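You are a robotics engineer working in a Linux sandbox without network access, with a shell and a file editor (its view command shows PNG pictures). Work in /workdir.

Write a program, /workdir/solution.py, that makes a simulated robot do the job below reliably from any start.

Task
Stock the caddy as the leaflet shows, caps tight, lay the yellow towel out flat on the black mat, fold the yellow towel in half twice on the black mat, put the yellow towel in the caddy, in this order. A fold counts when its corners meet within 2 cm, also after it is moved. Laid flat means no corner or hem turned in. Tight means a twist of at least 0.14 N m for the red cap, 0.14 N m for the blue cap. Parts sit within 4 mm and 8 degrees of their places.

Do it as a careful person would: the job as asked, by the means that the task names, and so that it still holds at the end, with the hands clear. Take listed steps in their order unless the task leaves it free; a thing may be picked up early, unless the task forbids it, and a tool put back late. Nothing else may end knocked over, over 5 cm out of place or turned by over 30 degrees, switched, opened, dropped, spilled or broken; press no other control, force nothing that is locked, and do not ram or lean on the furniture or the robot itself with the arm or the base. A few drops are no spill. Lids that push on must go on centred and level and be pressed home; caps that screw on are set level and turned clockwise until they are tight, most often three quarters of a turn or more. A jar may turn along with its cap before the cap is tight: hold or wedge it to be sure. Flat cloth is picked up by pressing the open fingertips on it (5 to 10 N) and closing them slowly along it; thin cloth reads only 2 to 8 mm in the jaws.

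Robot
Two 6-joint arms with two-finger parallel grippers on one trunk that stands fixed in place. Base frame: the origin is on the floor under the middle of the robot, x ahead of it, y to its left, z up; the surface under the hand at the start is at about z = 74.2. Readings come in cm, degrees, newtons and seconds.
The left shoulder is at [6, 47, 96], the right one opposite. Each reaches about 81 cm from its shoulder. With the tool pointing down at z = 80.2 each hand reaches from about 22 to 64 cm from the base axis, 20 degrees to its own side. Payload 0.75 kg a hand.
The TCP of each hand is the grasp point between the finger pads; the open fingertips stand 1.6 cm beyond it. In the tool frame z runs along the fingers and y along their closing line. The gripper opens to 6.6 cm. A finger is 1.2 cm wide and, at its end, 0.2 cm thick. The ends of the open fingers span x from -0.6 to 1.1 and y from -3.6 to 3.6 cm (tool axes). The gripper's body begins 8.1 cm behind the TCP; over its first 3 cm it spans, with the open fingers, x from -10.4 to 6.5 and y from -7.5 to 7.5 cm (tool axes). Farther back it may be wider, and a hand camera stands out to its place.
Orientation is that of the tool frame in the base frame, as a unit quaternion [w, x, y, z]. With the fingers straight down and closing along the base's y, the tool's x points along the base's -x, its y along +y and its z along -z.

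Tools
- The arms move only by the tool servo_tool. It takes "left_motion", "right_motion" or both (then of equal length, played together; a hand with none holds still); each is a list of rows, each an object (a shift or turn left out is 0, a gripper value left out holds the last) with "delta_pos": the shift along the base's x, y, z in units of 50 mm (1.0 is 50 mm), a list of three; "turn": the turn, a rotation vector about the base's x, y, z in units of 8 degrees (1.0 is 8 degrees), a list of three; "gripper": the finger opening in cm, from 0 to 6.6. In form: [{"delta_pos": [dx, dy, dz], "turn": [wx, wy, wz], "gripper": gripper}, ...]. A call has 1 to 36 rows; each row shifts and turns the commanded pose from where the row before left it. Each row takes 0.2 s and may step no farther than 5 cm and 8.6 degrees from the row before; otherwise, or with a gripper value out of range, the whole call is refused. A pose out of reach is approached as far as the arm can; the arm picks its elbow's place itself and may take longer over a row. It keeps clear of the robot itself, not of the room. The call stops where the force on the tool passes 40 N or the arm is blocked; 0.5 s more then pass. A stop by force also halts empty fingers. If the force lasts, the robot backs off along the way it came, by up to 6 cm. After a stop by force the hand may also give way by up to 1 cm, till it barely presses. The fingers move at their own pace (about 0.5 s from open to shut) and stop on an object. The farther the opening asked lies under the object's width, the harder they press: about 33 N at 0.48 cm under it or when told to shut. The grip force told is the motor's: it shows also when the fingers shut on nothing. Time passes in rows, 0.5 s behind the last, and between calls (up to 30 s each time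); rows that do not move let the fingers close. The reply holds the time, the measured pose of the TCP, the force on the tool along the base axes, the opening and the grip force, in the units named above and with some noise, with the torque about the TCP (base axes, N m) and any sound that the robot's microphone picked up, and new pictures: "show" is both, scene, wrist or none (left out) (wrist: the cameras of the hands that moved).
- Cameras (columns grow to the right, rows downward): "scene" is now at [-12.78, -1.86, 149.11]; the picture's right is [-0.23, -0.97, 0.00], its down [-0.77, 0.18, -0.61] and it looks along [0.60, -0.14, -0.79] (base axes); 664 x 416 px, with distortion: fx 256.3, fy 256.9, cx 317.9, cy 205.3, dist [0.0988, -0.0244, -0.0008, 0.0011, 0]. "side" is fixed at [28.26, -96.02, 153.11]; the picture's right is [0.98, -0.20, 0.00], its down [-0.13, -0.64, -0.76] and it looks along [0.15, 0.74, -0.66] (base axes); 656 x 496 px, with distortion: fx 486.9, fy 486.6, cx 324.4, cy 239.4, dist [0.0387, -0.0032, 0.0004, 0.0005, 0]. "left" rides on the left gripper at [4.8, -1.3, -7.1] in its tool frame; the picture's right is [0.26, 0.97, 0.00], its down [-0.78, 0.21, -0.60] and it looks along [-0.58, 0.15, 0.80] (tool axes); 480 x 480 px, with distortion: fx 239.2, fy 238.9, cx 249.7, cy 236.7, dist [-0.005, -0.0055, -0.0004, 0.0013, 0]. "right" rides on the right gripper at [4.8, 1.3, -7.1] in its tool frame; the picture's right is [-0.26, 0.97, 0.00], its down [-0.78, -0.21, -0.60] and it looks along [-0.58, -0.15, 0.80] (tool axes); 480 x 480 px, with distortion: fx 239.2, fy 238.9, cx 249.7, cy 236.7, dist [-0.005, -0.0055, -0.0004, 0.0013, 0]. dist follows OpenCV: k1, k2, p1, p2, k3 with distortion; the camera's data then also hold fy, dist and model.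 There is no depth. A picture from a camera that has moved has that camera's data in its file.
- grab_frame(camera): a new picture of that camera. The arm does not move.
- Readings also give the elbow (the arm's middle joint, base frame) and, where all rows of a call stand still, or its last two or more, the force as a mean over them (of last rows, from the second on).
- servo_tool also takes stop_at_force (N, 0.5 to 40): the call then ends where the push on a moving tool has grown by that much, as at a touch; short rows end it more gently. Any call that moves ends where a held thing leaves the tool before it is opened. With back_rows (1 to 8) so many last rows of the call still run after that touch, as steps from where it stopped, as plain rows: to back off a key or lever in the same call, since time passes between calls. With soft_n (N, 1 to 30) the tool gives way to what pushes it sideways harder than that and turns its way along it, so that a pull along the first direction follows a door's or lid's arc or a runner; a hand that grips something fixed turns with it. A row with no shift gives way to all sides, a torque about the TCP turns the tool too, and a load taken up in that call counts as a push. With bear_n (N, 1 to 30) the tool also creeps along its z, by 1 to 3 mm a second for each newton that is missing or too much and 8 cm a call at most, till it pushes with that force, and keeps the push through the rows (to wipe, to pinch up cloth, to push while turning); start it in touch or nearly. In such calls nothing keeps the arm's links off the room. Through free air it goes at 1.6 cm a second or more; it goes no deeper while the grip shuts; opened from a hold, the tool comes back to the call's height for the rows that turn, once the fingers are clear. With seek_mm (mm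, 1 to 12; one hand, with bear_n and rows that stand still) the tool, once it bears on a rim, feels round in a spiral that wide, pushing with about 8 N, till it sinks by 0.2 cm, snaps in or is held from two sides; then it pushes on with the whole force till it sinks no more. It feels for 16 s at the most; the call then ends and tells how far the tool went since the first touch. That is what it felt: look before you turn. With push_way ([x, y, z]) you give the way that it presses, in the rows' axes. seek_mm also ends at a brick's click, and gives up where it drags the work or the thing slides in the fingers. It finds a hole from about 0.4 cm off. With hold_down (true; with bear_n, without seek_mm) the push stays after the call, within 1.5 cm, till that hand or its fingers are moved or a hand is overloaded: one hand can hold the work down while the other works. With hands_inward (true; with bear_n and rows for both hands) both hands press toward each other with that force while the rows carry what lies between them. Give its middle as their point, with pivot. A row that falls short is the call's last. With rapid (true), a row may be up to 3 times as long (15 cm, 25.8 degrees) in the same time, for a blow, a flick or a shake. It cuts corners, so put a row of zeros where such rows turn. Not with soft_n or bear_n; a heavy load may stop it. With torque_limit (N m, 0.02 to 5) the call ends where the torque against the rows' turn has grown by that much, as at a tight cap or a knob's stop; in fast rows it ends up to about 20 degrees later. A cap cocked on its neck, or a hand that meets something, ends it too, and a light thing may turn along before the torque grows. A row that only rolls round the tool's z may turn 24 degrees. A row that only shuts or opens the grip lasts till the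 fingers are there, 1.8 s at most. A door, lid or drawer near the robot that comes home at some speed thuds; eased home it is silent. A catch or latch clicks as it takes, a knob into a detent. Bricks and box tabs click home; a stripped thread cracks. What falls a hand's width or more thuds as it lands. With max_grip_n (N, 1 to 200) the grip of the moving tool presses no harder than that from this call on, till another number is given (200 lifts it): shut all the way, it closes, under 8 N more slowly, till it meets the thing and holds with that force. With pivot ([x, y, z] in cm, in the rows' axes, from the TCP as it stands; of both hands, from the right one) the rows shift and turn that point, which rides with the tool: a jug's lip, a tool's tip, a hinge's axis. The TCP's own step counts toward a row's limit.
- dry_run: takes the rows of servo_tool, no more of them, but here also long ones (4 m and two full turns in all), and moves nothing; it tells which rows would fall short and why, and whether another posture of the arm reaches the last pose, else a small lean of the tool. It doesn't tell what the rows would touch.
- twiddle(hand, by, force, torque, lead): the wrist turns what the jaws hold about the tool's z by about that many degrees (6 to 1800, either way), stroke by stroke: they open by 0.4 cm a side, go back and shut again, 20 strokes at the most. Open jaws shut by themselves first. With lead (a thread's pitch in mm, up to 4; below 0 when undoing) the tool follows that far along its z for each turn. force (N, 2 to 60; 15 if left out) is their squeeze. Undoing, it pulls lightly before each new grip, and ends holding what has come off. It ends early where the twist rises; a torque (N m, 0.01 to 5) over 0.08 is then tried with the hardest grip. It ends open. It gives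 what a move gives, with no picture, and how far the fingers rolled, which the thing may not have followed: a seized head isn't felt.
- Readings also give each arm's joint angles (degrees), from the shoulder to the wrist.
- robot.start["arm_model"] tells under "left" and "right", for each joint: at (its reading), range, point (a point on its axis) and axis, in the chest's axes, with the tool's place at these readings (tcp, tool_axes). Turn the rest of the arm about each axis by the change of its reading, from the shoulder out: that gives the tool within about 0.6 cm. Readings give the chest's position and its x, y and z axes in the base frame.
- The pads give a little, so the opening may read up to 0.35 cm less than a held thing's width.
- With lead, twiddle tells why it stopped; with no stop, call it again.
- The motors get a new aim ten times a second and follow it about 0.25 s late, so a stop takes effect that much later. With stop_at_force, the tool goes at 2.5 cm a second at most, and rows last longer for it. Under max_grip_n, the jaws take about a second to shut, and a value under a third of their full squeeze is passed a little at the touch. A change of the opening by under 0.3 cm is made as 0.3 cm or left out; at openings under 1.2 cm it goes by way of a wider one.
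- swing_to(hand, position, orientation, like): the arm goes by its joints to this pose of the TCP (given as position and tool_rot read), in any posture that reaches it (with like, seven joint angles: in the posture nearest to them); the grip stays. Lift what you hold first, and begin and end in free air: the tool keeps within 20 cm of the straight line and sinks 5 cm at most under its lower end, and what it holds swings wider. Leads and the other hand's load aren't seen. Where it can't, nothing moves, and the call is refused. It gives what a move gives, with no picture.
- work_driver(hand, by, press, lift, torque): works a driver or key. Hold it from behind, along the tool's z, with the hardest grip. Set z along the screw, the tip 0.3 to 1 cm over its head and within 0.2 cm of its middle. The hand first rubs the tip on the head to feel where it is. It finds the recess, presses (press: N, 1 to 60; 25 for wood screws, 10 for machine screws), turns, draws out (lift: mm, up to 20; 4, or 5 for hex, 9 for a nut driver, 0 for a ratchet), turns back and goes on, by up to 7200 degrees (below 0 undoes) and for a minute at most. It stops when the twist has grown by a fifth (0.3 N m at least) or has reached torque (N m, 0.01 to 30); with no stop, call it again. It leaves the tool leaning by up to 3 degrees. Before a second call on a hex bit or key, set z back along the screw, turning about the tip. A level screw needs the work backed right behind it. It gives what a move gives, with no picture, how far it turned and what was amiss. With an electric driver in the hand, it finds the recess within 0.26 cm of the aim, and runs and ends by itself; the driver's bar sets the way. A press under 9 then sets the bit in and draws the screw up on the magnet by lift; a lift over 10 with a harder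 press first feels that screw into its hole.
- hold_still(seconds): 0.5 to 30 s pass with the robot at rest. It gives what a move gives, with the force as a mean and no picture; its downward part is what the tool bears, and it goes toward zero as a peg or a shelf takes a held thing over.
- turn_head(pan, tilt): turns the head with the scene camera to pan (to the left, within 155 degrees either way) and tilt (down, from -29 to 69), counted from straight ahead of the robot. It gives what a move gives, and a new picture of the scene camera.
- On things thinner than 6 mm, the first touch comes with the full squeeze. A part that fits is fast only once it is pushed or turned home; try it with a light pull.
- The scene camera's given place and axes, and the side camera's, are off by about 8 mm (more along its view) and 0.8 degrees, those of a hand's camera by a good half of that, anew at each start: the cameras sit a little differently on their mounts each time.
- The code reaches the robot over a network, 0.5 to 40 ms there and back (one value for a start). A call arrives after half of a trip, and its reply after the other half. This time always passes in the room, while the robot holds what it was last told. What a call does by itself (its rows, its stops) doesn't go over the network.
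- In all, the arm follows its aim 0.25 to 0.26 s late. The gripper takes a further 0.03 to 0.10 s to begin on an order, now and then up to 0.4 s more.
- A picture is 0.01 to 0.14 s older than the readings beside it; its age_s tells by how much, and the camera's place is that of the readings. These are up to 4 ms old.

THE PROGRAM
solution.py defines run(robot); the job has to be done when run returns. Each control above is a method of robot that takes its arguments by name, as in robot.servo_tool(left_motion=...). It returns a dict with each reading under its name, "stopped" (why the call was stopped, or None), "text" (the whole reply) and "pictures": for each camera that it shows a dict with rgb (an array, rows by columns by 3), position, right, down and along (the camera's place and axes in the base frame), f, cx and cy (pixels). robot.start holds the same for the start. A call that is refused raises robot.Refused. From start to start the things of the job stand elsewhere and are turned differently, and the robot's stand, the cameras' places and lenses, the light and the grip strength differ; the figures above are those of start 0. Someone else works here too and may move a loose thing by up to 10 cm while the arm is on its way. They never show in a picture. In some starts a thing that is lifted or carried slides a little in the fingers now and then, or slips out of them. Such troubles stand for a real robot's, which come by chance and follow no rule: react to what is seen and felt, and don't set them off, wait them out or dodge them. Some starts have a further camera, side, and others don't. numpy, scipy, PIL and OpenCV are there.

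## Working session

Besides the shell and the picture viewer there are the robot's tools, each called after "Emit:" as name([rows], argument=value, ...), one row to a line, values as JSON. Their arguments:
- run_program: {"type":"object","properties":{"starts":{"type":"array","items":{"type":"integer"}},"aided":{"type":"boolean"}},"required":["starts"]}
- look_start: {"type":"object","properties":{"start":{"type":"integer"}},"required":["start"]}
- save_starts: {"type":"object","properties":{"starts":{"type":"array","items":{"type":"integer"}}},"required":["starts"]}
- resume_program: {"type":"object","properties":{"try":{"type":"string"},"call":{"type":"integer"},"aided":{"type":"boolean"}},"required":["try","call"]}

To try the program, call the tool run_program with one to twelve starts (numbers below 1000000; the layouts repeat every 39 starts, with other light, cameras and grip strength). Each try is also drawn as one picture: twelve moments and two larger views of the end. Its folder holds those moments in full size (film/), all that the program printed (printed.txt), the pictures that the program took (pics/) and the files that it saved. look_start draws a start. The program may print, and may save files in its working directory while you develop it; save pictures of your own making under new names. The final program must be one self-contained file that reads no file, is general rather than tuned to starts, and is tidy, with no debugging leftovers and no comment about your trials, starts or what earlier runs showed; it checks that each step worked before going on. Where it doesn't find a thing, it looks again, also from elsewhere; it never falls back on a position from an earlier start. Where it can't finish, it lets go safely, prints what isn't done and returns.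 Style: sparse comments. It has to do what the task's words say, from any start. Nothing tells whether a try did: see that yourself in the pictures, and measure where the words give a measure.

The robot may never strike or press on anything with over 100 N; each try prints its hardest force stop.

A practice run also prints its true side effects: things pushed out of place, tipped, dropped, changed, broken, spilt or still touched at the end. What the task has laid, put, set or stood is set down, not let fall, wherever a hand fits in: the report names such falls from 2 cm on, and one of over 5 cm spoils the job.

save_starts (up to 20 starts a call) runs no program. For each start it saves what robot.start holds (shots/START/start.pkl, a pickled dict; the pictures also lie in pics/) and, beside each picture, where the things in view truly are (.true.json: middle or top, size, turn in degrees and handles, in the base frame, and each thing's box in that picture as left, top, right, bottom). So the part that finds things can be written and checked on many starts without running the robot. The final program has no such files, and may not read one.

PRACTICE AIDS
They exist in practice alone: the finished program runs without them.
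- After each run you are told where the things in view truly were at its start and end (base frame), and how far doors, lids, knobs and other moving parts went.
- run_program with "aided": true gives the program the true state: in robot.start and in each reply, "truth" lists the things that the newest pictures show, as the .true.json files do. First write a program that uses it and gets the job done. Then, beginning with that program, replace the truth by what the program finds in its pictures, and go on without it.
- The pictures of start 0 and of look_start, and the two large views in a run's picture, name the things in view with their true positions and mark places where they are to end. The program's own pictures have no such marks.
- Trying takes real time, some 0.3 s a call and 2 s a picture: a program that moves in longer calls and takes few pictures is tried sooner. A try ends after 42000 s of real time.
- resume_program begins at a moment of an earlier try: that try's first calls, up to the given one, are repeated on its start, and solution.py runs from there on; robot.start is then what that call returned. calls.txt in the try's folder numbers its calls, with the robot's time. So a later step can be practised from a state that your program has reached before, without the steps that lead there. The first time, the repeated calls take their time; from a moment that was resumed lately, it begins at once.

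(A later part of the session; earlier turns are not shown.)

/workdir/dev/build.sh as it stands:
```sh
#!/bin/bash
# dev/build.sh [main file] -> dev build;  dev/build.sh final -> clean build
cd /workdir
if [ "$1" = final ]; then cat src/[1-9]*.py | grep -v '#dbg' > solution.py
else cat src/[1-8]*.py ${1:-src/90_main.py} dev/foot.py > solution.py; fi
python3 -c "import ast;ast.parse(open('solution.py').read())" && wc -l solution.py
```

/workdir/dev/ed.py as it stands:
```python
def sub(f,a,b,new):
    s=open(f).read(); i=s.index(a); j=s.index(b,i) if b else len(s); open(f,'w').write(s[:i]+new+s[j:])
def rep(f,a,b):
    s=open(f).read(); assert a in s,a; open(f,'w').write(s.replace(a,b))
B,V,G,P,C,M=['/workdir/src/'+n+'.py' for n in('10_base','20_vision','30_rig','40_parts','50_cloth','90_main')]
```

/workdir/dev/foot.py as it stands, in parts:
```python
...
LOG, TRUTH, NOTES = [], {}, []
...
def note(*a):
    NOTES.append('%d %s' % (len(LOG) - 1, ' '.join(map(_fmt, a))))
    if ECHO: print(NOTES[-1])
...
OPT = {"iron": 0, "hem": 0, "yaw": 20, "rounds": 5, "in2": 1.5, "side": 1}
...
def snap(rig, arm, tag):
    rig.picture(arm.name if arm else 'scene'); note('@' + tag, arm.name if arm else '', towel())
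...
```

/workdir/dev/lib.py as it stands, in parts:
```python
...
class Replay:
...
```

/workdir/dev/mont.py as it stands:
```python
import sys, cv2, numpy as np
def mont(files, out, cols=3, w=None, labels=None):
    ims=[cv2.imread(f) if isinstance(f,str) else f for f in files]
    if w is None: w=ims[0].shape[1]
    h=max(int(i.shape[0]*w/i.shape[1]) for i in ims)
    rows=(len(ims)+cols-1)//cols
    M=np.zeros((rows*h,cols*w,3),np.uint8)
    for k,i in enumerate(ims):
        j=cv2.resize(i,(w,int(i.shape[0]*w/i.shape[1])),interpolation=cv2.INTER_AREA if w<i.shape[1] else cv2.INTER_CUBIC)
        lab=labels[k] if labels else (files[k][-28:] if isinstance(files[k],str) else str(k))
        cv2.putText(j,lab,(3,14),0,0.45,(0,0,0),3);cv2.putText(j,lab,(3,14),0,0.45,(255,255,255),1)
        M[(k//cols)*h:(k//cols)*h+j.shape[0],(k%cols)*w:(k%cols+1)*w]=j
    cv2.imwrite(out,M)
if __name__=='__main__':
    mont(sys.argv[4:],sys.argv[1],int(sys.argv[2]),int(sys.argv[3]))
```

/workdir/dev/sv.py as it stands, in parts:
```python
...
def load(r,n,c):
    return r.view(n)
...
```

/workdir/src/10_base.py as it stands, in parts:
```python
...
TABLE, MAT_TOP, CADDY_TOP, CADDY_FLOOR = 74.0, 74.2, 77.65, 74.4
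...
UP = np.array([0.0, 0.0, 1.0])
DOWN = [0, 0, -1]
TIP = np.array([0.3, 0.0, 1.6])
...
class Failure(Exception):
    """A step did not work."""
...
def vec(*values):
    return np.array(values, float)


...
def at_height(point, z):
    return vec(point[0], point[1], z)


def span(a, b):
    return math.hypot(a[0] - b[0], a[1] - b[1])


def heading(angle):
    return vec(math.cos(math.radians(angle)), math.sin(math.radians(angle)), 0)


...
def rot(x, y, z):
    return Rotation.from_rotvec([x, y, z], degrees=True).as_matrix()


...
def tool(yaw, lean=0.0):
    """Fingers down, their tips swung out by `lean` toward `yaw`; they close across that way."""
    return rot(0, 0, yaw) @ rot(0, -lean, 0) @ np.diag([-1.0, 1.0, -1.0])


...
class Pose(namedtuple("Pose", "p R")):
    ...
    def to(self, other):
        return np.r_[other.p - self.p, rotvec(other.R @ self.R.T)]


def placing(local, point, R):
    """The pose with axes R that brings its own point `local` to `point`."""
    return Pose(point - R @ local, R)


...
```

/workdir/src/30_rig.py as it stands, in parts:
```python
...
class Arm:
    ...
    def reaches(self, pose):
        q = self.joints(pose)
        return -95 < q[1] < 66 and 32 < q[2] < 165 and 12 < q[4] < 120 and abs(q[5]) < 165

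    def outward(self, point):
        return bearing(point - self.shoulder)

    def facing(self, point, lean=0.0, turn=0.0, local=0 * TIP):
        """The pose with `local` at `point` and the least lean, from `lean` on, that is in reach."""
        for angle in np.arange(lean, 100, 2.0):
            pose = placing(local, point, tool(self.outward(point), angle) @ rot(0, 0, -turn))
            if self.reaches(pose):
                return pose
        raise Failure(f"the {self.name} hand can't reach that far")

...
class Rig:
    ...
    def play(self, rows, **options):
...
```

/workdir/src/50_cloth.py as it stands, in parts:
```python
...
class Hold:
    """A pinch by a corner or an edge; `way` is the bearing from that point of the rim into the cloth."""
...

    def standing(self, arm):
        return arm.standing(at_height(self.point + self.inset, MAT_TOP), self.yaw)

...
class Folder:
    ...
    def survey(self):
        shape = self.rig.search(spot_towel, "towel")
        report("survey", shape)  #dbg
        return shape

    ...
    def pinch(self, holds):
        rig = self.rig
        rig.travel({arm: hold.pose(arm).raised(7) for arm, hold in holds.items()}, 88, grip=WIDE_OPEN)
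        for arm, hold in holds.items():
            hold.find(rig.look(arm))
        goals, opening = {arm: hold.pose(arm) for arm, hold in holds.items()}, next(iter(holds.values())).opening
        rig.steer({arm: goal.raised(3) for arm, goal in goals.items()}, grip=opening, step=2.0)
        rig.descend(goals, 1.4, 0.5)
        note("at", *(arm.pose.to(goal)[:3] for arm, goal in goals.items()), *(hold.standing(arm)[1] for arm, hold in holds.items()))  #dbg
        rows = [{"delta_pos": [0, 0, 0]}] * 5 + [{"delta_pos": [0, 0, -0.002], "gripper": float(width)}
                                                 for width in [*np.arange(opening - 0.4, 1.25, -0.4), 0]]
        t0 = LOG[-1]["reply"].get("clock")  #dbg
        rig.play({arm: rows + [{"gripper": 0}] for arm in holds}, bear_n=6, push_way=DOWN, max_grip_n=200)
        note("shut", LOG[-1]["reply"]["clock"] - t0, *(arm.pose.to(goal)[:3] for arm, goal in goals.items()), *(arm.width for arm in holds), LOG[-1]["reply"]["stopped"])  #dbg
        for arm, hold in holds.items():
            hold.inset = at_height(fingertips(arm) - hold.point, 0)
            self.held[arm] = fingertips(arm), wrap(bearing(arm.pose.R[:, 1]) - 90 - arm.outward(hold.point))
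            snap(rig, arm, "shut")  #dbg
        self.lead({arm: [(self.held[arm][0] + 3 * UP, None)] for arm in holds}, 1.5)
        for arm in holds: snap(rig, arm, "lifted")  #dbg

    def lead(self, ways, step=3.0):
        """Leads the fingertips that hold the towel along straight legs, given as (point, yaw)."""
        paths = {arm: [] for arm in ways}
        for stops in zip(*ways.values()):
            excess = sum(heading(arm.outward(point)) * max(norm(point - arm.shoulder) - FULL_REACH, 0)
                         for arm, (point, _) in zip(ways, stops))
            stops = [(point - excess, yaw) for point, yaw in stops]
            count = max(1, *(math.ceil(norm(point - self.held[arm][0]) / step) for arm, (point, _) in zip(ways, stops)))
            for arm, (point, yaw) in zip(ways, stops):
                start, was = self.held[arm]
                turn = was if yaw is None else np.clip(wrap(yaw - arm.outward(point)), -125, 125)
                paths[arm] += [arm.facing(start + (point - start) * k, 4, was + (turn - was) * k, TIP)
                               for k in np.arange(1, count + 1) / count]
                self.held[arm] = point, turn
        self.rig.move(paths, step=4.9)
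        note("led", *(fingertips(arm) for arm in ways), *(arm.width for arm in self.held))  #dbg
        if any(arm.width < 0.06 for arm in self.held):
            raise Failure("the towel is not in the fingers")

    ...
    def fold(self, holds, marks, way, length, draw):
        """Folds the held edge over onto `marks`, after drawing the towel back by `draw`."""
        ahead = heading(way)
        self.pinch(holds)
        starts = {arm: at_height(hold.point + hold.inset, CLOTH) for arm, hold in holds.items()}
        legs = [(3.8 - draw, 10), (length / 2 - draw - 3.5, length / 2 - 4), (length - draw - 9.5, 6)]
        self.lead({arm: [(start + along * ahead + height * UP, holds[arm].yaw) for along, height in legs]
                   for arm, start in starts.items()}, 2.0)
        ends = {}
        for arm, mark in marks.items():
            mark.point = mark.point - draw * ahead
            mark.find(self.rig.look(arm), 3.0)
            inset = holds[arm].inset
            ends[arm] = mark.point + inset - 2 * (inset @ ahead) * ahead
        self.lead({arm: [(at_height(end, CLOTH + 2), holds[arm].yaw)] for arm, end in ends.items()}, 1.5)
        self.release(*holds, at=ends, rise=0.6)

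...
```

```bash
cd /workdir && grep -vE "twist|regrip" runs/010_start10/notes.txt | sed -n '200,230p' | cut -c1-260; cat > dev/wv.py <<'EOF'
# usage: wv.py run_start n n n ... : raw pictures of these calls
exec(open('/workdir/dev/lib.py').read())
r=Replay(sys.argv[1]); fs=[];lab=[]
for a in sys.argv[2:]:
    for (n,c),f in r.files.items():
        if n==int(a): fs.append(f); lab.append(f'{n} {c}')
mont(fs,'v/a.png',int(os.environ.get('C',4)),int(os.environ.get('W',400)),lab)
EOF
python3 dev/wv.py 010_start10 311 312 317 318 320 321 343 344 346 347 302 303 306 307 298 309 >/dev/null
```

```text
349 @hang  open 0.14 top 107.5 own [[62.1,4.1,75.9],[60.2,2.3,104.5],[60.8,-26.8,106.4],[64.8,-27.4,77.5]]
350 led [27.94 2.93 74.90] [27.86 -26.22 76.44] 0.11 0.18
355 @down left open 0.96 top 75.8 own [[56.9,5.1,74.9],[25.8,3.7,74.3],[27.2,-27.5,74.2],[57.3,-27.0,74.9]]
356 @down right open 0.96 top 75.8 own [[56.9,5.1,74.9],[25.8,3.7,74.3],[27.2,-27.5,74.2],[57.3,-27.0,74.9]]
357 open [0.08 0.08 -0.10] [0.23 0.26 -0.12]
359 @freed left open 0.97 top 75.8 own [[56.9,5.1,74.9],[24.9,4.1,74.3],[27.3,-27.5,74.4],[57.3,-27.0,74.9]]
360 @freed right open 0.97 top 75.8 own [[56.9,5.1,74.9],[24.9,4.1,74.3],[27.3,-27.5,74.4],[57.3,-27.0,74.9]]
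362 @survey 1071.50 open 0.97 top 75.8 own [[56.9,5.1,74.9],[24.9,4.1,74.3],[27.3,-27.5,74.4],[57.3,-27.0,74.9]]
362 state 1071.50 0.00 [31.30 30.75 31.25 32.75] [31.13 31.88] [135.05 116.35 111.08 119.85] 1.13 True
364 find [-0.10 -0.10 0.00] -0.95 104.02
365 find [-0.50 0.00 0.00] -0.48 118.24
368 at [-0.00 0.04 -0.46] [0.11 0.05 -0.47] 0.00 0.00
369 shut 2.70 [-0.27 0.05 -0.21] [0.38 -0.07 -0.35] 1.70 1.70 stopped in row 8 (left hand): the held thing left the tool; the commanded pose is now the measured one
370 @shut left open 0.96 top 75.8 own [[56.8,5.1,74.9],[25.4,4.1,74.3],[26.9,-27.5,74.2],[57.3,-27.0,74.9]]
371 @shut right open 0.96 top 75.8 own [[56.8,5.1,74.9],[25.4,4.1,74.3],[26.9,-27.5,74.2],[57.3,-27.0,74.9]]
372 led [27.43 3.16 76.32] [28.10 -26.15 76.91] 1.66 1.66
373 @lifted left open 0.97 top 75.8 own [[56.8,5.1,74.9],[25.1,4.2,74.3],[27.1,-27.6,74.6],[57.3,-27.0,74.9]]
374 @lifted right open 0.97 top 75.8 own [[56.8,5.1,74.9],[25.1,4.2,74.3],[27.1,-27.6,74.6],[57.3,-27.0,74.9]]
375 led [27.27 10.54 108.78] [27.19 -17.12 109.04] 1.66 1.66
376 @hang  open 0.97 top 75.8 own [[56.8,5.1,74.9],[25.1,4.2,74.3],[27.1,-27.6,74.6],[57.3,-27.0,74.9]]
377 led [59.81 11.07 76.72] [59.61 -17.20 75.80] 1.66 1.66
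380 @down left open 0.97 top 75.8 own [[56.8,5.1,74.9],[25.1,4.2,74.3],[27.1,-27.6,74.6],[57.3,-27.0,74.9]]
381 @down right open 0.97 top 75.8 own [[56.8,5.1,74.9],[25.1,4.2,74.3],[27.1,-27.6,74.6],[57.3,-27.0,74.9]]
382 open [0.13 -0.01 0.23] [0.27 -0.27 0.09]
384 @freed left open 0.97 top 75.8 own [[56.8,5.1,74.9],[25.1,4.2,74.3],[27.1,-27.6,74.6],[57.3,-27.0,74.9]]
385 @freed right open 0.97 top 75.8 own [[56.8,5.1,74.9],[25.1,4.2,74.3],[27.1,-27.6,74.6],[57.3,-27.0,74.9]]
385 EXC Traceback (most recent call last):   File "solution.py", line 1283, in run     _run(_Tap(robot))     ~~~~^^^^^^^^^^^^^   File "solution.py", line 1235, in run     folder.stow(*folder.fold_twice(*folder.flatten()))                                     ~~
```

View /workdir/v/a.png

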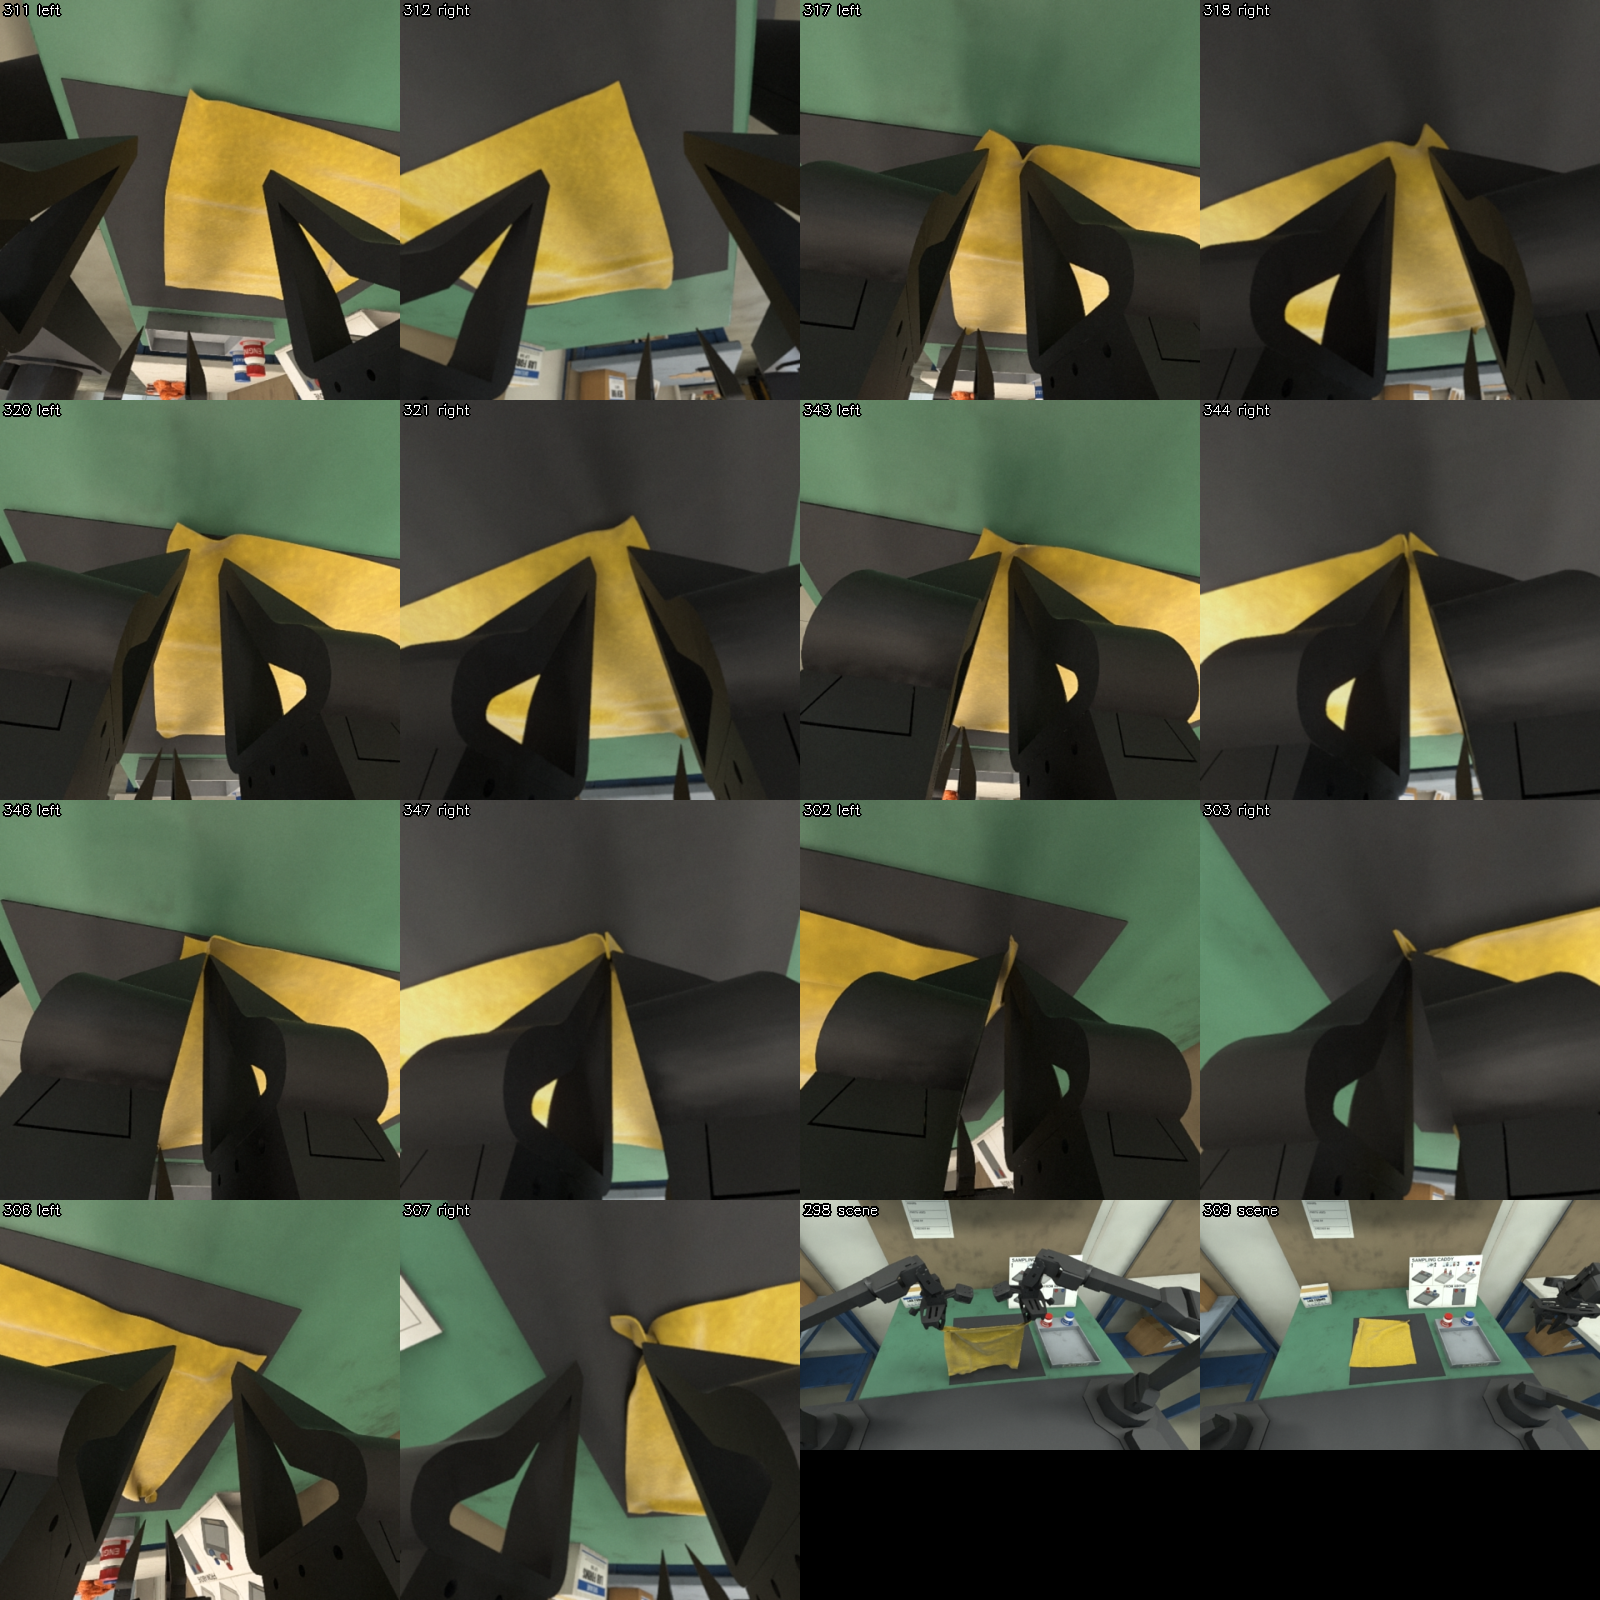

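```bash
cd /workdir && cat dev/tm.py; python3 dev/tm.py 010 | head -30; sed -n '358,366p' runs/010_start10/calls.txt | cut -c1-200; ls runs/010_start10; python3 - <<'EOF'
import pickle
L=pickle.load(open('/workdir/runs/010_start10/log.pkl','rb'))
for n in range(358,365): print(n,L[n]['call'],str(L[n]['args'])[:60],L[n]['reply'].get('clock'),round(L[n]['real']-L[0]['real']))
t=[t for t in L[362]['reply']['truth'] if t['name'] in('yellow towel','black mat')]
print(t)
print(L[316]['reply']['text'][:900])
EOF
```

```text
import pickle,sys
L=pickle.load(open(f'/workdir/runs/{sys.argv[1]}/log.pkl','rb'))
import collections
T=collections.defaultdict(lambda:[0,0,0]); c=0
for a,b in zip(L,L[1:]):
    k=b['call']+' '+','.join(sorted(k for k in b['args'] if 'motion' not in k and k not in('camera',)))
    n=b['reply'].get('clock',c); T[k][0]+=1; T[k][1]+=n-c; T[k][2]+=b['real']-a['real']; c=n
for k,v in T.items(): print(k,v[0],'sim %.0f real %.0f'%(v[1],v[2]))
358 487.6 s servo_tool
359 487.7 s grab_frame
360 487.7 s grab_frame
361 492.0 s servo_tool
362 492.0 s grab_frame
363 496.2 s servo_tool
364 496.2 s grab_frame
365 496.2 s grab_frame
366 497.4 s servo_tool
cal.pkl
calls.txt
film
film.png
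log.pkl
notes.txt
pics
printed.txt
solution.py
358 servo_tool {'left_motion': [{'delta_pos': [-0.002033535963359867, -0.00 487.6 2817
359 grab_frame {'camera': 'left'} None 2818
360 grab_frame {'camera': 'right'} None 2819
361 servo_tool {'left_motion': [{'delta_pos': [-0.01571099373905843, 0.0277 492.0 2829
362 grab_frame {'camera': 'scene'} None 2830
363 servo_tool {'left_motion': [{'delta_pos': [0.0015201746826313922, -0.02 496.2 2839
364 grab_frame {'camera': 'left'} None 2840
[{'name': 'yellow towel', 'centre': [41.0, -11.3, 74.4], 'corners': [[26.8, -27.2, 75.5], [57.3, -27.0, 74.9], [56.9, 5.1, 74.9], [24.9, 4.1, 74.3]], 'top_z': 75.8, 'own_corners': [[56.9, 5.1, 74.9], [24.9, 4.1, 74.3], [27.3, -27.5, 74.4], [57.3, -27.0, 74.9]], 'lies_open': 0.97}, {'name': 'black mat', 'top': [44.5, -8.0, 74.2], 'size': [44.0, 42.0], 'yaw': -90.0}]
clock: 434.8
left_position: [34.6, 13.42, 76.07]
left_tool_rot: [0.022, 0.744, 0.666, -0.05]
left_ft_force: [0.7, -1.6, 5.7]
left_torque: [0.18, 0.01, -0.04]
left_grip_width: 1.78
left_finger_force: 3.6
left_joint angles: [47.0, 35.0, 0.0, 100.1, 8.4, 42.9, -55.5]
left_elbow: [21.1, 30.89, 117.18]
right_position: [33.2, -16.45, 75.98]
right_tool_rot: [0.032, -0.658, 0.751, 0.036]
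right_ft_force: [-0.8, -0.3, 4.5]
right_torque: [-0.07, -0.14, -0.02]
right_grip_width: 1.74
right_finger_force: 1.5
right_joint angles: [46.5, 30.3, 0.0, 109.9, 6.5, 36.0, -41.2]
right_elbow: [19.98, -32.29, 118.89]
left joints allow a turn about the tool's z of: [120.0, -230.0]
right joints allow a turn about the tool's z of: [210.0, -130.0]
chest position: [-0.01, 0.0, 96.0]
chest axes: [[1.0, 0.0, 0.0003], [0.0, 1.0, 0.0], [-0.0003, 0.0, 1.0]]
head pan, tilt: [-6.0, 47.9]
stopped in row 8 (left hand): the heTraceback (most recent call last):
  File "/workdir/dev/tm.py", line 2, in <module>
    L=pickle.load(open(f'/workdir/runs/{sys.argv[1]}/log.pkl','rb'))
                  ~~~~^^^^^^^^^^^^^^^^^^^^^^^^^^^^^^^^^^^^^^^^^^^^^
FileNotFoundError: [Errno 2] No such file or directory: '/workdir/runs/010/log.pkl'
```

```bash
cd /workdir && python3 dev/tm.py 010_start10; python3 - <<'EOF'
import pickle
L=pickle.load(open('/workdir/runs/010_start10/log.pkl','rb'))
for n in (100,200,250,300,362): print(n,L[n]['reply'].get('clock'),round(L[n]['real']-L[0]['real']))
for n in (316,342):
    print(L[n]['reply']['text'][-500:]); print([r.get('gripper') for r in L[n]['args']['left_motion']])
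EOF
python3 dev/wv.py 010_start10 355 356 359 360 364 365 >/dev/null; C=3 W=480 python3 dev/wv.py 010_start10 355 356 359 360 364 365 >/dev/null
```

```text
servo_tool  218 sim 412 real 2086
turn_head pan,tilt 1 sim 1 real 4
grab_frame  130 sim 0 real 172
servo_tool max_grip_n 10 sim 12 real 36
servo_tool bear_n,push_way 2 sim 3 real 10
servo_tool bear_n,hold_down,pivot,push_way 13 sim 31 real 136
servo_tool rapid 2 sim 7 real 15
servo_tool bear_n,max_grip_n,push_way 9 sim 47 real 512
100 124.5 347
200 None 783
250 339.9 1627
300 415.2 2313
362 None 2830
dth: 1.74
right_finger_force: 1.5
right_joint angles: [46.5, 30.3, 0.0, 109.9, 6.5, 36.0, -41.2]
right_elbow: [19.98, -32.29, 118.89]
left joints allow a turn about the tool's z of: [120.0, -230.0]
right joints allow a turn about the tool's z of: [210.0, -130.0]
chest position: [-0.01, 0.0, 96.0]
chest axes: [[1.0, 0.0, 0.0003], [0.0, 1.0, 0.0], [-0.0003, 0.0, 1.0]]
head pan, tilt: [-6.0, 47.9]
stopped in row 8 (left hand): the held thing left the tool; the commanded pose is now the measured one
[None, None, None, None, None, 2.6, 2.2, 1.8000000000000003, 1.4000000000000004, 0.0, 0]
-0.679, 0.733, 0.034]
right_ft_force: [-0.4, -1.4, 9.4]
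right_torque: [-0.02, -0.11, 0.01]
right_grip_width: 0.37
right_finger_force: 4.1
right_joint angles: [46.6, 30.4, 0.0, 109.7, 6.1, 36.4, -43.9]
right_elbow: [19.91, -32.2, 118.88]
left joints allow a turn about the tool's z of: [120.0, -220.0]
right joints allow a turn about the tool's z of: [220.0, -130.0]
chest position: [-0.01, 0.0, 96.0]
chest axes: [[1.0, 0.0, 0.0002], [0.0, 1.0, 0.0], [-0.0002, 0.0, 1.0]]
head pan, tilt: [-6.0, 47.9]
[None, None, None, None, None, 2.6, 2.2, 1.8000000000000003, 1.4000000000000004, 0.0, 0]
```

View /workdir/v/a.png

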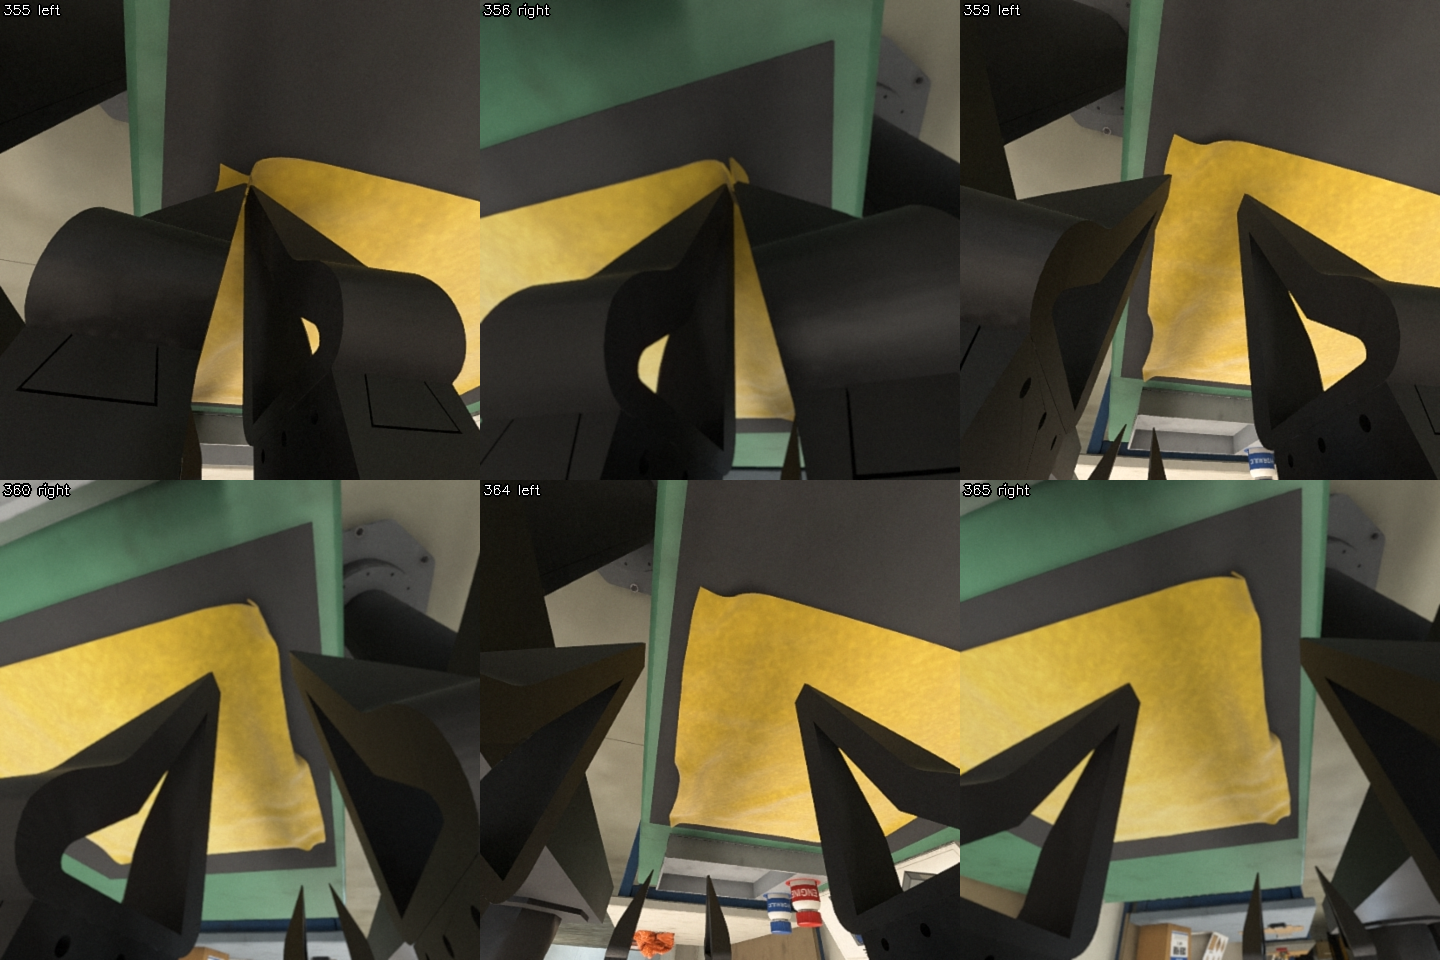

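```bash
cd /workdir
python3 - <<'EOF'
exec(open('/workdir/dev/ed.py').read())
sub(G,'    def facing(self','    def standing(','''    def facing(self, point, lean=0.0, turn=0.0, local=0 * TIP, slant=0 * UP):
        """The pose with `local` at `point` and the least outward lean, from `lean` on, that is in reach."""
        way = self.outward(point)
        for angle in np.arange(lean, 100, 2.0):
            pose = placing(local, point, rot(*np.cross(slant + angle * heading(way), UP)) @ tool(way + turn))
            if self.reaches(pose):
                return pose
        raise Failure(f"the {self.name} hand can't reach that far")

''')
sub(C,'        rows = [{"delta_pos": [0, 0, 0]}] * 5','        for arm, hold in holds.items():\n            hold.inset','''        t0 = LOG[-1]["reply"].get("clock")  #dbg
        for waits in (5, 2, 2, 2):
            widths = np.arange(min(opening, *(arm.width for arm in holds)) - 0.4, 1.25, -0.4)
            rows = [{"delta_pos": [0, 0, 0]}] * waits + [{"delta_pos": [0, 0, -0.002], "gripper": float(width)}
                                                         for width in [*widths, 0, 0, 0]]
            if not rig.play({arm: rows for arm in holds}, bear_n=6, push_way=DOWN, max_grip_n=200)["stopped"]:
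                break
        note("shut", LOG[-1]["reply"]["clock"] - t0, waits, *(arm.pose.to(goal)[:3] for arm, goal in goals.items()), *(arm.width for arm in holds), LOG[-1]["reply"]["stopped"])  #dbg
''')
rep(C,'if any(arm.width < 0.06 for arm in self.held):','if not all(0.06 < arm.width < 1.4 for arm in self.held):')
EOF
cat > dev/res.sh <<'EOF'
#!/bin/bash
# dev/res.sh CALRUN exp.py : dev build for resume_program; exp.py defines go(rig, mat, folder)
cd /workdir
python3 - "$1" <<'PY' > /tmp/res_head.py
import sys,pickle,os
exec(open('/workdir/dev/lib.py').read())
import io,contextlib
with contextlib.redirect_stdout(io.StringIO()): r=Replay(sys.argv[1])
d=pickle.load(open(r.dir+'/cal.pkl','rb'))
print('CAL_RUN=%r'%sys.argv[1])
print('CAL=%r'%pickle.dumps(d,0))
print('''
def run(robot):
    d=pickle.loads(CAL); rig=Rig(robot); mat=Pose(*d['mat']); rig.scene_error,rig.scene_cast=d['scene']
    for a in rig.arms: a.offsets,m,a.cast=d[a.name]; a.mount=Pose(*m)
    pickle.dump(d,open('cal.pkl','wb'))
    go(rig,mat,Folder(rig,mat,at_height(mat.p+vec(-6.5,-36.5,0),CADDY_TOP)))
''')
PY
cat /tmp/res_head.py $2 > /tmp/res_main.py
dev/build.sh /tmp/res_main.py
EOF
chmod +x dev/res.sh
cat > dev/e1.py <<'EOF'
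def go(rig, mat, f):
    left, right = rig.arms
    OPT.update(iron=0)
    corners, ahead = f.survey().corners()
    holds = {left: Hold(corners[3], ahead - 45, inset=1.5 * heading(ahead) + 1.1 * heading(ahead - 90), yaw=ahead - 90, opening=3.2),
             right: Hold(corners[0], ahead + 45, inset=1.0 * heading(ahead) + 1.1 * heading(ahead + 90), yaw=ahead + 90, opening=3.2)}
    marks = {left: Hold(corners[2], ahead - 135), right: Hold(corners[1], ahead + 135)}
    f.fold(holds, marks, ahead, span(corners[0], corners[1]), 10.0)
    corners, ahead = f.survey().corners()
    note("half", vec(*(span(corners[k - 1], corners[k]) for k in range(4))), ahead)
    start, end = (corners[2] + corners[3]) / 2, (corners[0] + corners[1]) / 2
    hold = Hold(start, ahead - 90, False, 1.4 * heading(ahead - 90), ahead, 4.0)
    f.fold({right: hold}, {right: Hold(end, ahead + 90, False)}, ahead - 90, span(start, end), 0.0)
    corners, ahead = f.survey().corners()
    note("quarter", vec(*(span(corners[k - 1], corners[k]) for k in range(4))), ahead)
    OPT["side"] = -1
    print('\n'.join(n for n in NOTES if '@survey' in n))
EOF
python3 - <<'EOF'
exec(open('/workdir/dev/ed.py').read())
rep(C,'''        ends = {}
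        for arm, mark''','''        snap(self.rig, None, "over")  #dbg
        ends = {}
        for arm, mark''')
EOF
dev/res.sh 010_start10 dev/e1.py
```

```text
1311 solution.py
```

Emit:
resume_program(try="010_start10", call=362, aided=true)

```text
start 10: the program ran to its end; ended at 552 s after 48 calls; force stops 0; side effects: none; picture: runs/011_start10/film.png
truly, at the start (base frame, cm): red sample bottle middle [35.8, 30.6, 78.3], turned -122.0 degrees; blue sample bottle middle [26.2, 40.3, 78.3], turned 93.0 degrees; red cap middle [39.5, 40.9, 74.8], turned 38.0 degrees; blue cap middle [34.9, 22.8, 74.8], turned 152.0 degrees; yellow towel middle [56.1, 29.8, 76.0], its own corners [[50.7, 27.7, 74.1], [54.9, 18.0, 74.1], [56.7, 20.4, 75.0], [50.5, 41.0, 74.1]], 20% lying open; black mat top [44.5, -8.0, 74.2], turned -90.0 degrees; caddy top [38.0, -44.5, 74.4], turned -90.0 degrees
truly, at the end (base frame, cm): red sample bottle middle [52.7, -38.7, 78.7], turned 128.0 degrees; blue sample bottle middle [52.7, -50.3, 78.7], turned -71.0 degrees; red cap middle [52.7, -38.7, 82.8], turned -138.0 degrees; blue cap middle [52.7, -50.3, 82.9], turned 39.0 degrees; yellow towel middle [41.9, -19.9, 74.9], its own corners [[45.8, -25.6, 78.0], [49.4, -27.6, 74.3], [50.9, -26.6, 75.4], [48.6, -27.2, 74.3]], 26% lying open; black mat top [44.5, -8.0, 74.2], turned -90.0 degrees; caddy top [38.1, -44.5, 74.4], turned -90.0 degrees; caddy middle [41.6, -44.5, 75.8], turned -90.0 degrees
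1 @survey 1071.38 open 0.97 top 75.8 own [[56.9,5.1,74.9],[24.9,4.1,74.3],[27.3,-27.5,74.4],[57.3,-27.0,74.9]]
27 @survey 572.12 open 0.51 top 77.0 own [[47.2,5.1,74.3],[46.5,3.6,77.0],[49.7,-27.1,75.7],[48.8,-27.1,74.3]]
48 @survey 307.00 open 0.26 top 78.0 own [[45.8,-25.6,78.0],[49.4,-27.6,74.3],[50.9,-26.6,75.4],[48.6,-27.2,74.3]]
```

```bash
cd /workdir; ls runs | tail -3; cat runs/011*/notes.txt | cut -c1-220
```

```text
010_start8
010_start9
011_start10
1 @survey 1071.38 open 0.97 top 75.8 own [[56.9,5.1,74.9],[24.9,4.1,74.3],[27.3,-27.5,74.4],[57.3,-27.0,74.9]]
3 find [-0.10 -0.10 0.00] -1.36 104.21
4 find [-0.30 -0.20 0.00] 3.54 116.65
7 at [0.01 -0.01 -0.46] [0.03 -0.02 -0.50] 0.00 0.00
8 shut 8.00 5 [0.03 0.13 -0.22] [-0.43 -0.06 -0.29] 0.22 0.22 None
9 @shut left open 0.92 top 75.8 own [[54.8,5.9,74.7],[25.8,4.0,74.2],[28.3,-27.5,74.6],[56.9,-26.1,74.7]]
10 @shut right open 0.92 top 75.8 own [[54.8,5.9,74.7],[25.8,4.0,74.2],[28.3,-27.5,74.6],[56.9,-26.1,74.7]]
11 led [26.57 3.27 75.61] [28.30 -26.59 76.39] 0.22 0.22
12 @lifted left open 0.9 top 77.8 own [[54.5,5.9,74.7],[25.4,3.8,74.5],[27.9,-27.8,76.6],[56.5,-26.2,74.7]]
13 @lifted right open 0.9 top 77.8 own [[54.5,5.9,74.7],[25.4,3.8,74.5],[27.9,-27.8,76.6],[56.5,-26.2,74.7]]
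14 led [38.11 2.85 79.74] [39.28 -26.59 79.68] 0.22 0.22
15 @over  open 0.53 top 81.1 own [[47.1,5.1,74.7],[37.0,3.4,78.6],[38.9,-27.7,79.9],[48.8,-26.6,74.8]]
16 find [-0.30 0.40 0.00] 0.95 96.72
17 find [1.20 0.40 0.00] 4.83 109.91
18 led [46.30 3.25 75.61] [47.44 -25.90 75.60] 0.22 0.22
20 @down left open 0.46 top 76.2 own [[47.2,5.1,74.3],[45.1,3.3,74.6],[47.6,-26.8,74.9],[48.8,-27.1,74.3]]
21 @down right open 0.46 top 76.2 own [[47.2,5.1,74.3],[45.1,3.3,74.6],[47.7,-26.8,74.9],[48.8,-27.1,74.3]]
22 open [0.27 -0.15 0.07] [0.34 0.02 -0.02]
24 @freed left open 0.51 top 77.0 own [[47.2,5.1,74.3],[46.6,3.7,77.0],[49.7,-27.1,75.7],[48.8,-27.1,74.3]]
25 @freed right open 0.51 top 77.0 own [[47.2,5.1,74.3],[46.6,3.7,77.0],[49.7,-27.1,75.7],[48.8,-27.1,74.3]]
27 @survey 572.12 open 0.51 top 77.0 own [[47.2,5.1,74.3],[46.5,3.6,77.0],[49.7,-27.1,75.7],[48.8,-27.1,74.3]]
27 half [32.51 17.25 30.29 15.13] 0.00
29 find [0.20 0.80 0.00] -0.06 188.58
32 at [0.03 -0.05 -0.60] 9.60
33 shut 3.70 5 [-0.50 -0.42 -0.59] 0.22 None
34 @shut right open 0.48 top 77.3 own [[46.9,5.0,74.5],[48.5,5.5,76.1],[50.2,-26.2,75.5],[48.6,-27.1,74.3]]
35 led [42.81 2.97 75.38] 0.22
36 @lifted right open 0.48 top 77.4 own [[46.0,5.2,74.3],[48.1,5.4,76.2],[50.2,-26.2,75.5],[48.6,-27.1,74.3]]
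37 led [42.65 -18.26 78.79] 0.22
38 @over  open 0.3 top 82.4 own [[45.7,-15.2,79.5],[48.6,-18.5,78.8],[50.3,-26.2,75.5],[48.6,-27.1,74.3]]
39 find [0.00 0.00 0.00] -0.16 180.35
40 led [42.65 -26.27 75.31] 0.22
43 @down right open 0.25 top 79.7 own [[45.8,-26.4,76.6],[48.7,-27.5,74.9],[50.7,-26.6,75.5],[48.6,-27.2,74.3]]
44 open [0.02 0.16 0.14]
46 @freed right open 0.26 top 78.0 own [[45.8,-25.6,78.0],[49.4,-27.6,74.3],[50.9,-26.6,75.4],[48.6,-27.2,74.3]]
48 @survey 307.00 open 0.26 top 78.0 own [[45.8,-25.6,78.0],[49.4,-27.6,74.3],[50.9,-26.6,75.4],[48.6,-27.2,74.3]]
48 quarter [14.51 17.00 14.06 18.76] 0.00
```

```bash
cd /workdir; ls runs/011_start10; tail -3 runs/011_start10/calls.txt; C=4 W=400 python3 dev/wv.py 011_start10 9 10 12 13 16 17 20 21 24 25 29 34 36 39 43 46 >/dev/null
```

```text
cal.pkl
calls.txt
film
film.png
log.pkl
notes.txt
pics
printed.txt
solution.py
408 549.0 s grab_frame
409 552.1 s servo_tool
410 552.1 s grab_frame
```

View /workdir/v/a.png

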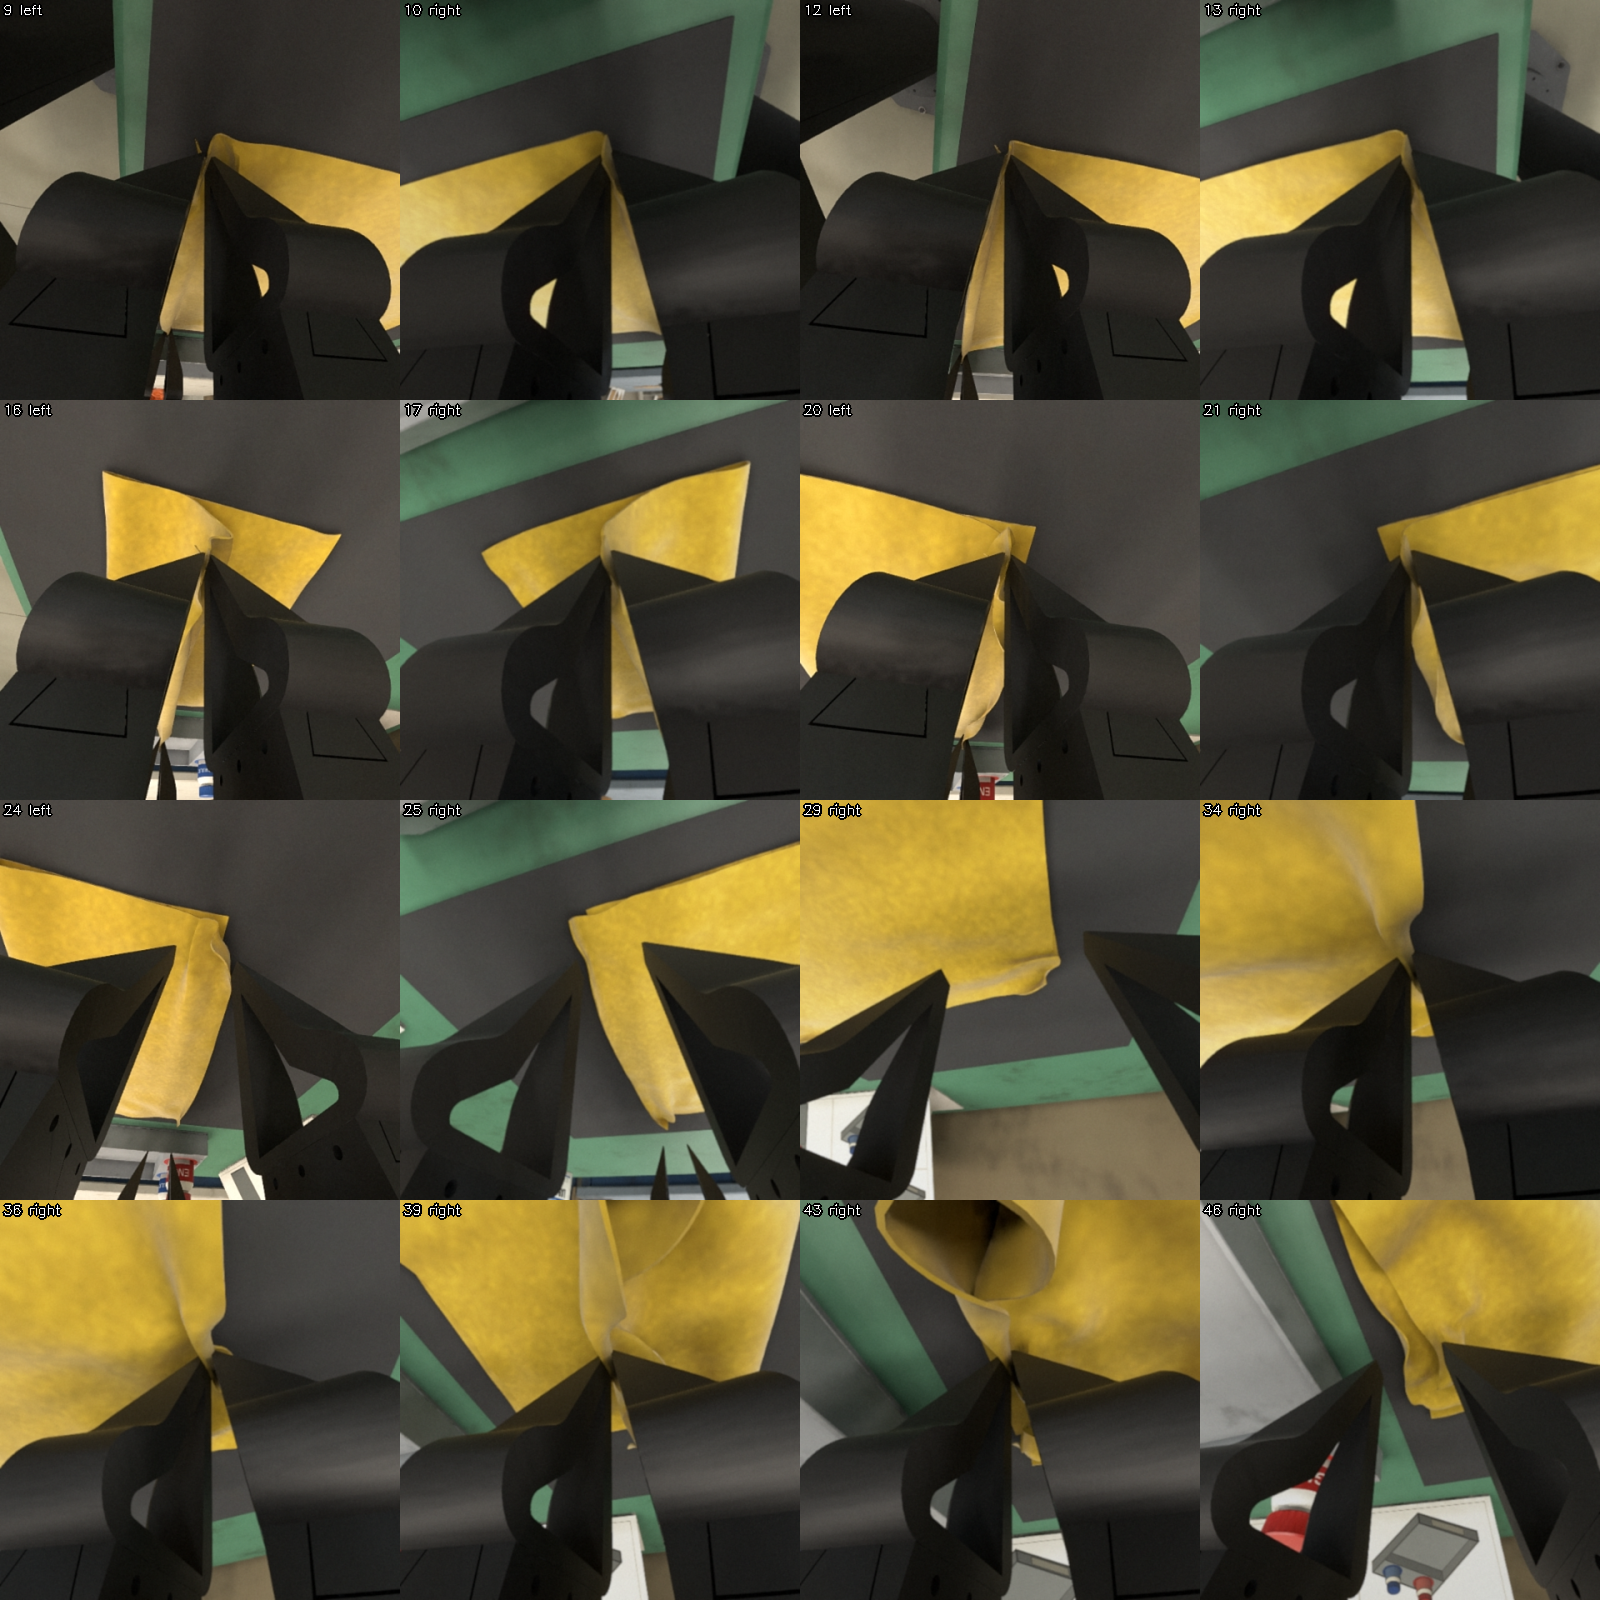

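```bash
cd /workdir && python3 - <<'EOF' >/dev/null
exec(open('/workdir/dev/lib.py').read())
r=Replay('011_start10')
ims=[];lab=[]
for n in (1,15,27,38,48):
    im=cv2.imread(r.files[n,'scene'])[150:320,230:440]; ims.append(im); lab.append(str(n))
ims.append(cv2.imread('runs/011_start10/film.png')[-10:,-10:]);lab.append('')
mont(ims[:5],'v/a.png',3,520,lab)
EOF
ls runs/011_start10/film
```

```text
00_0s.png
01_27s.png
02_67s.png
03_94s.png
04_121s.png
05_149s.png
06_215s.png
07_267s.png
08_336s.png
09_420s.png
10_527s.png
11_552s.png
```

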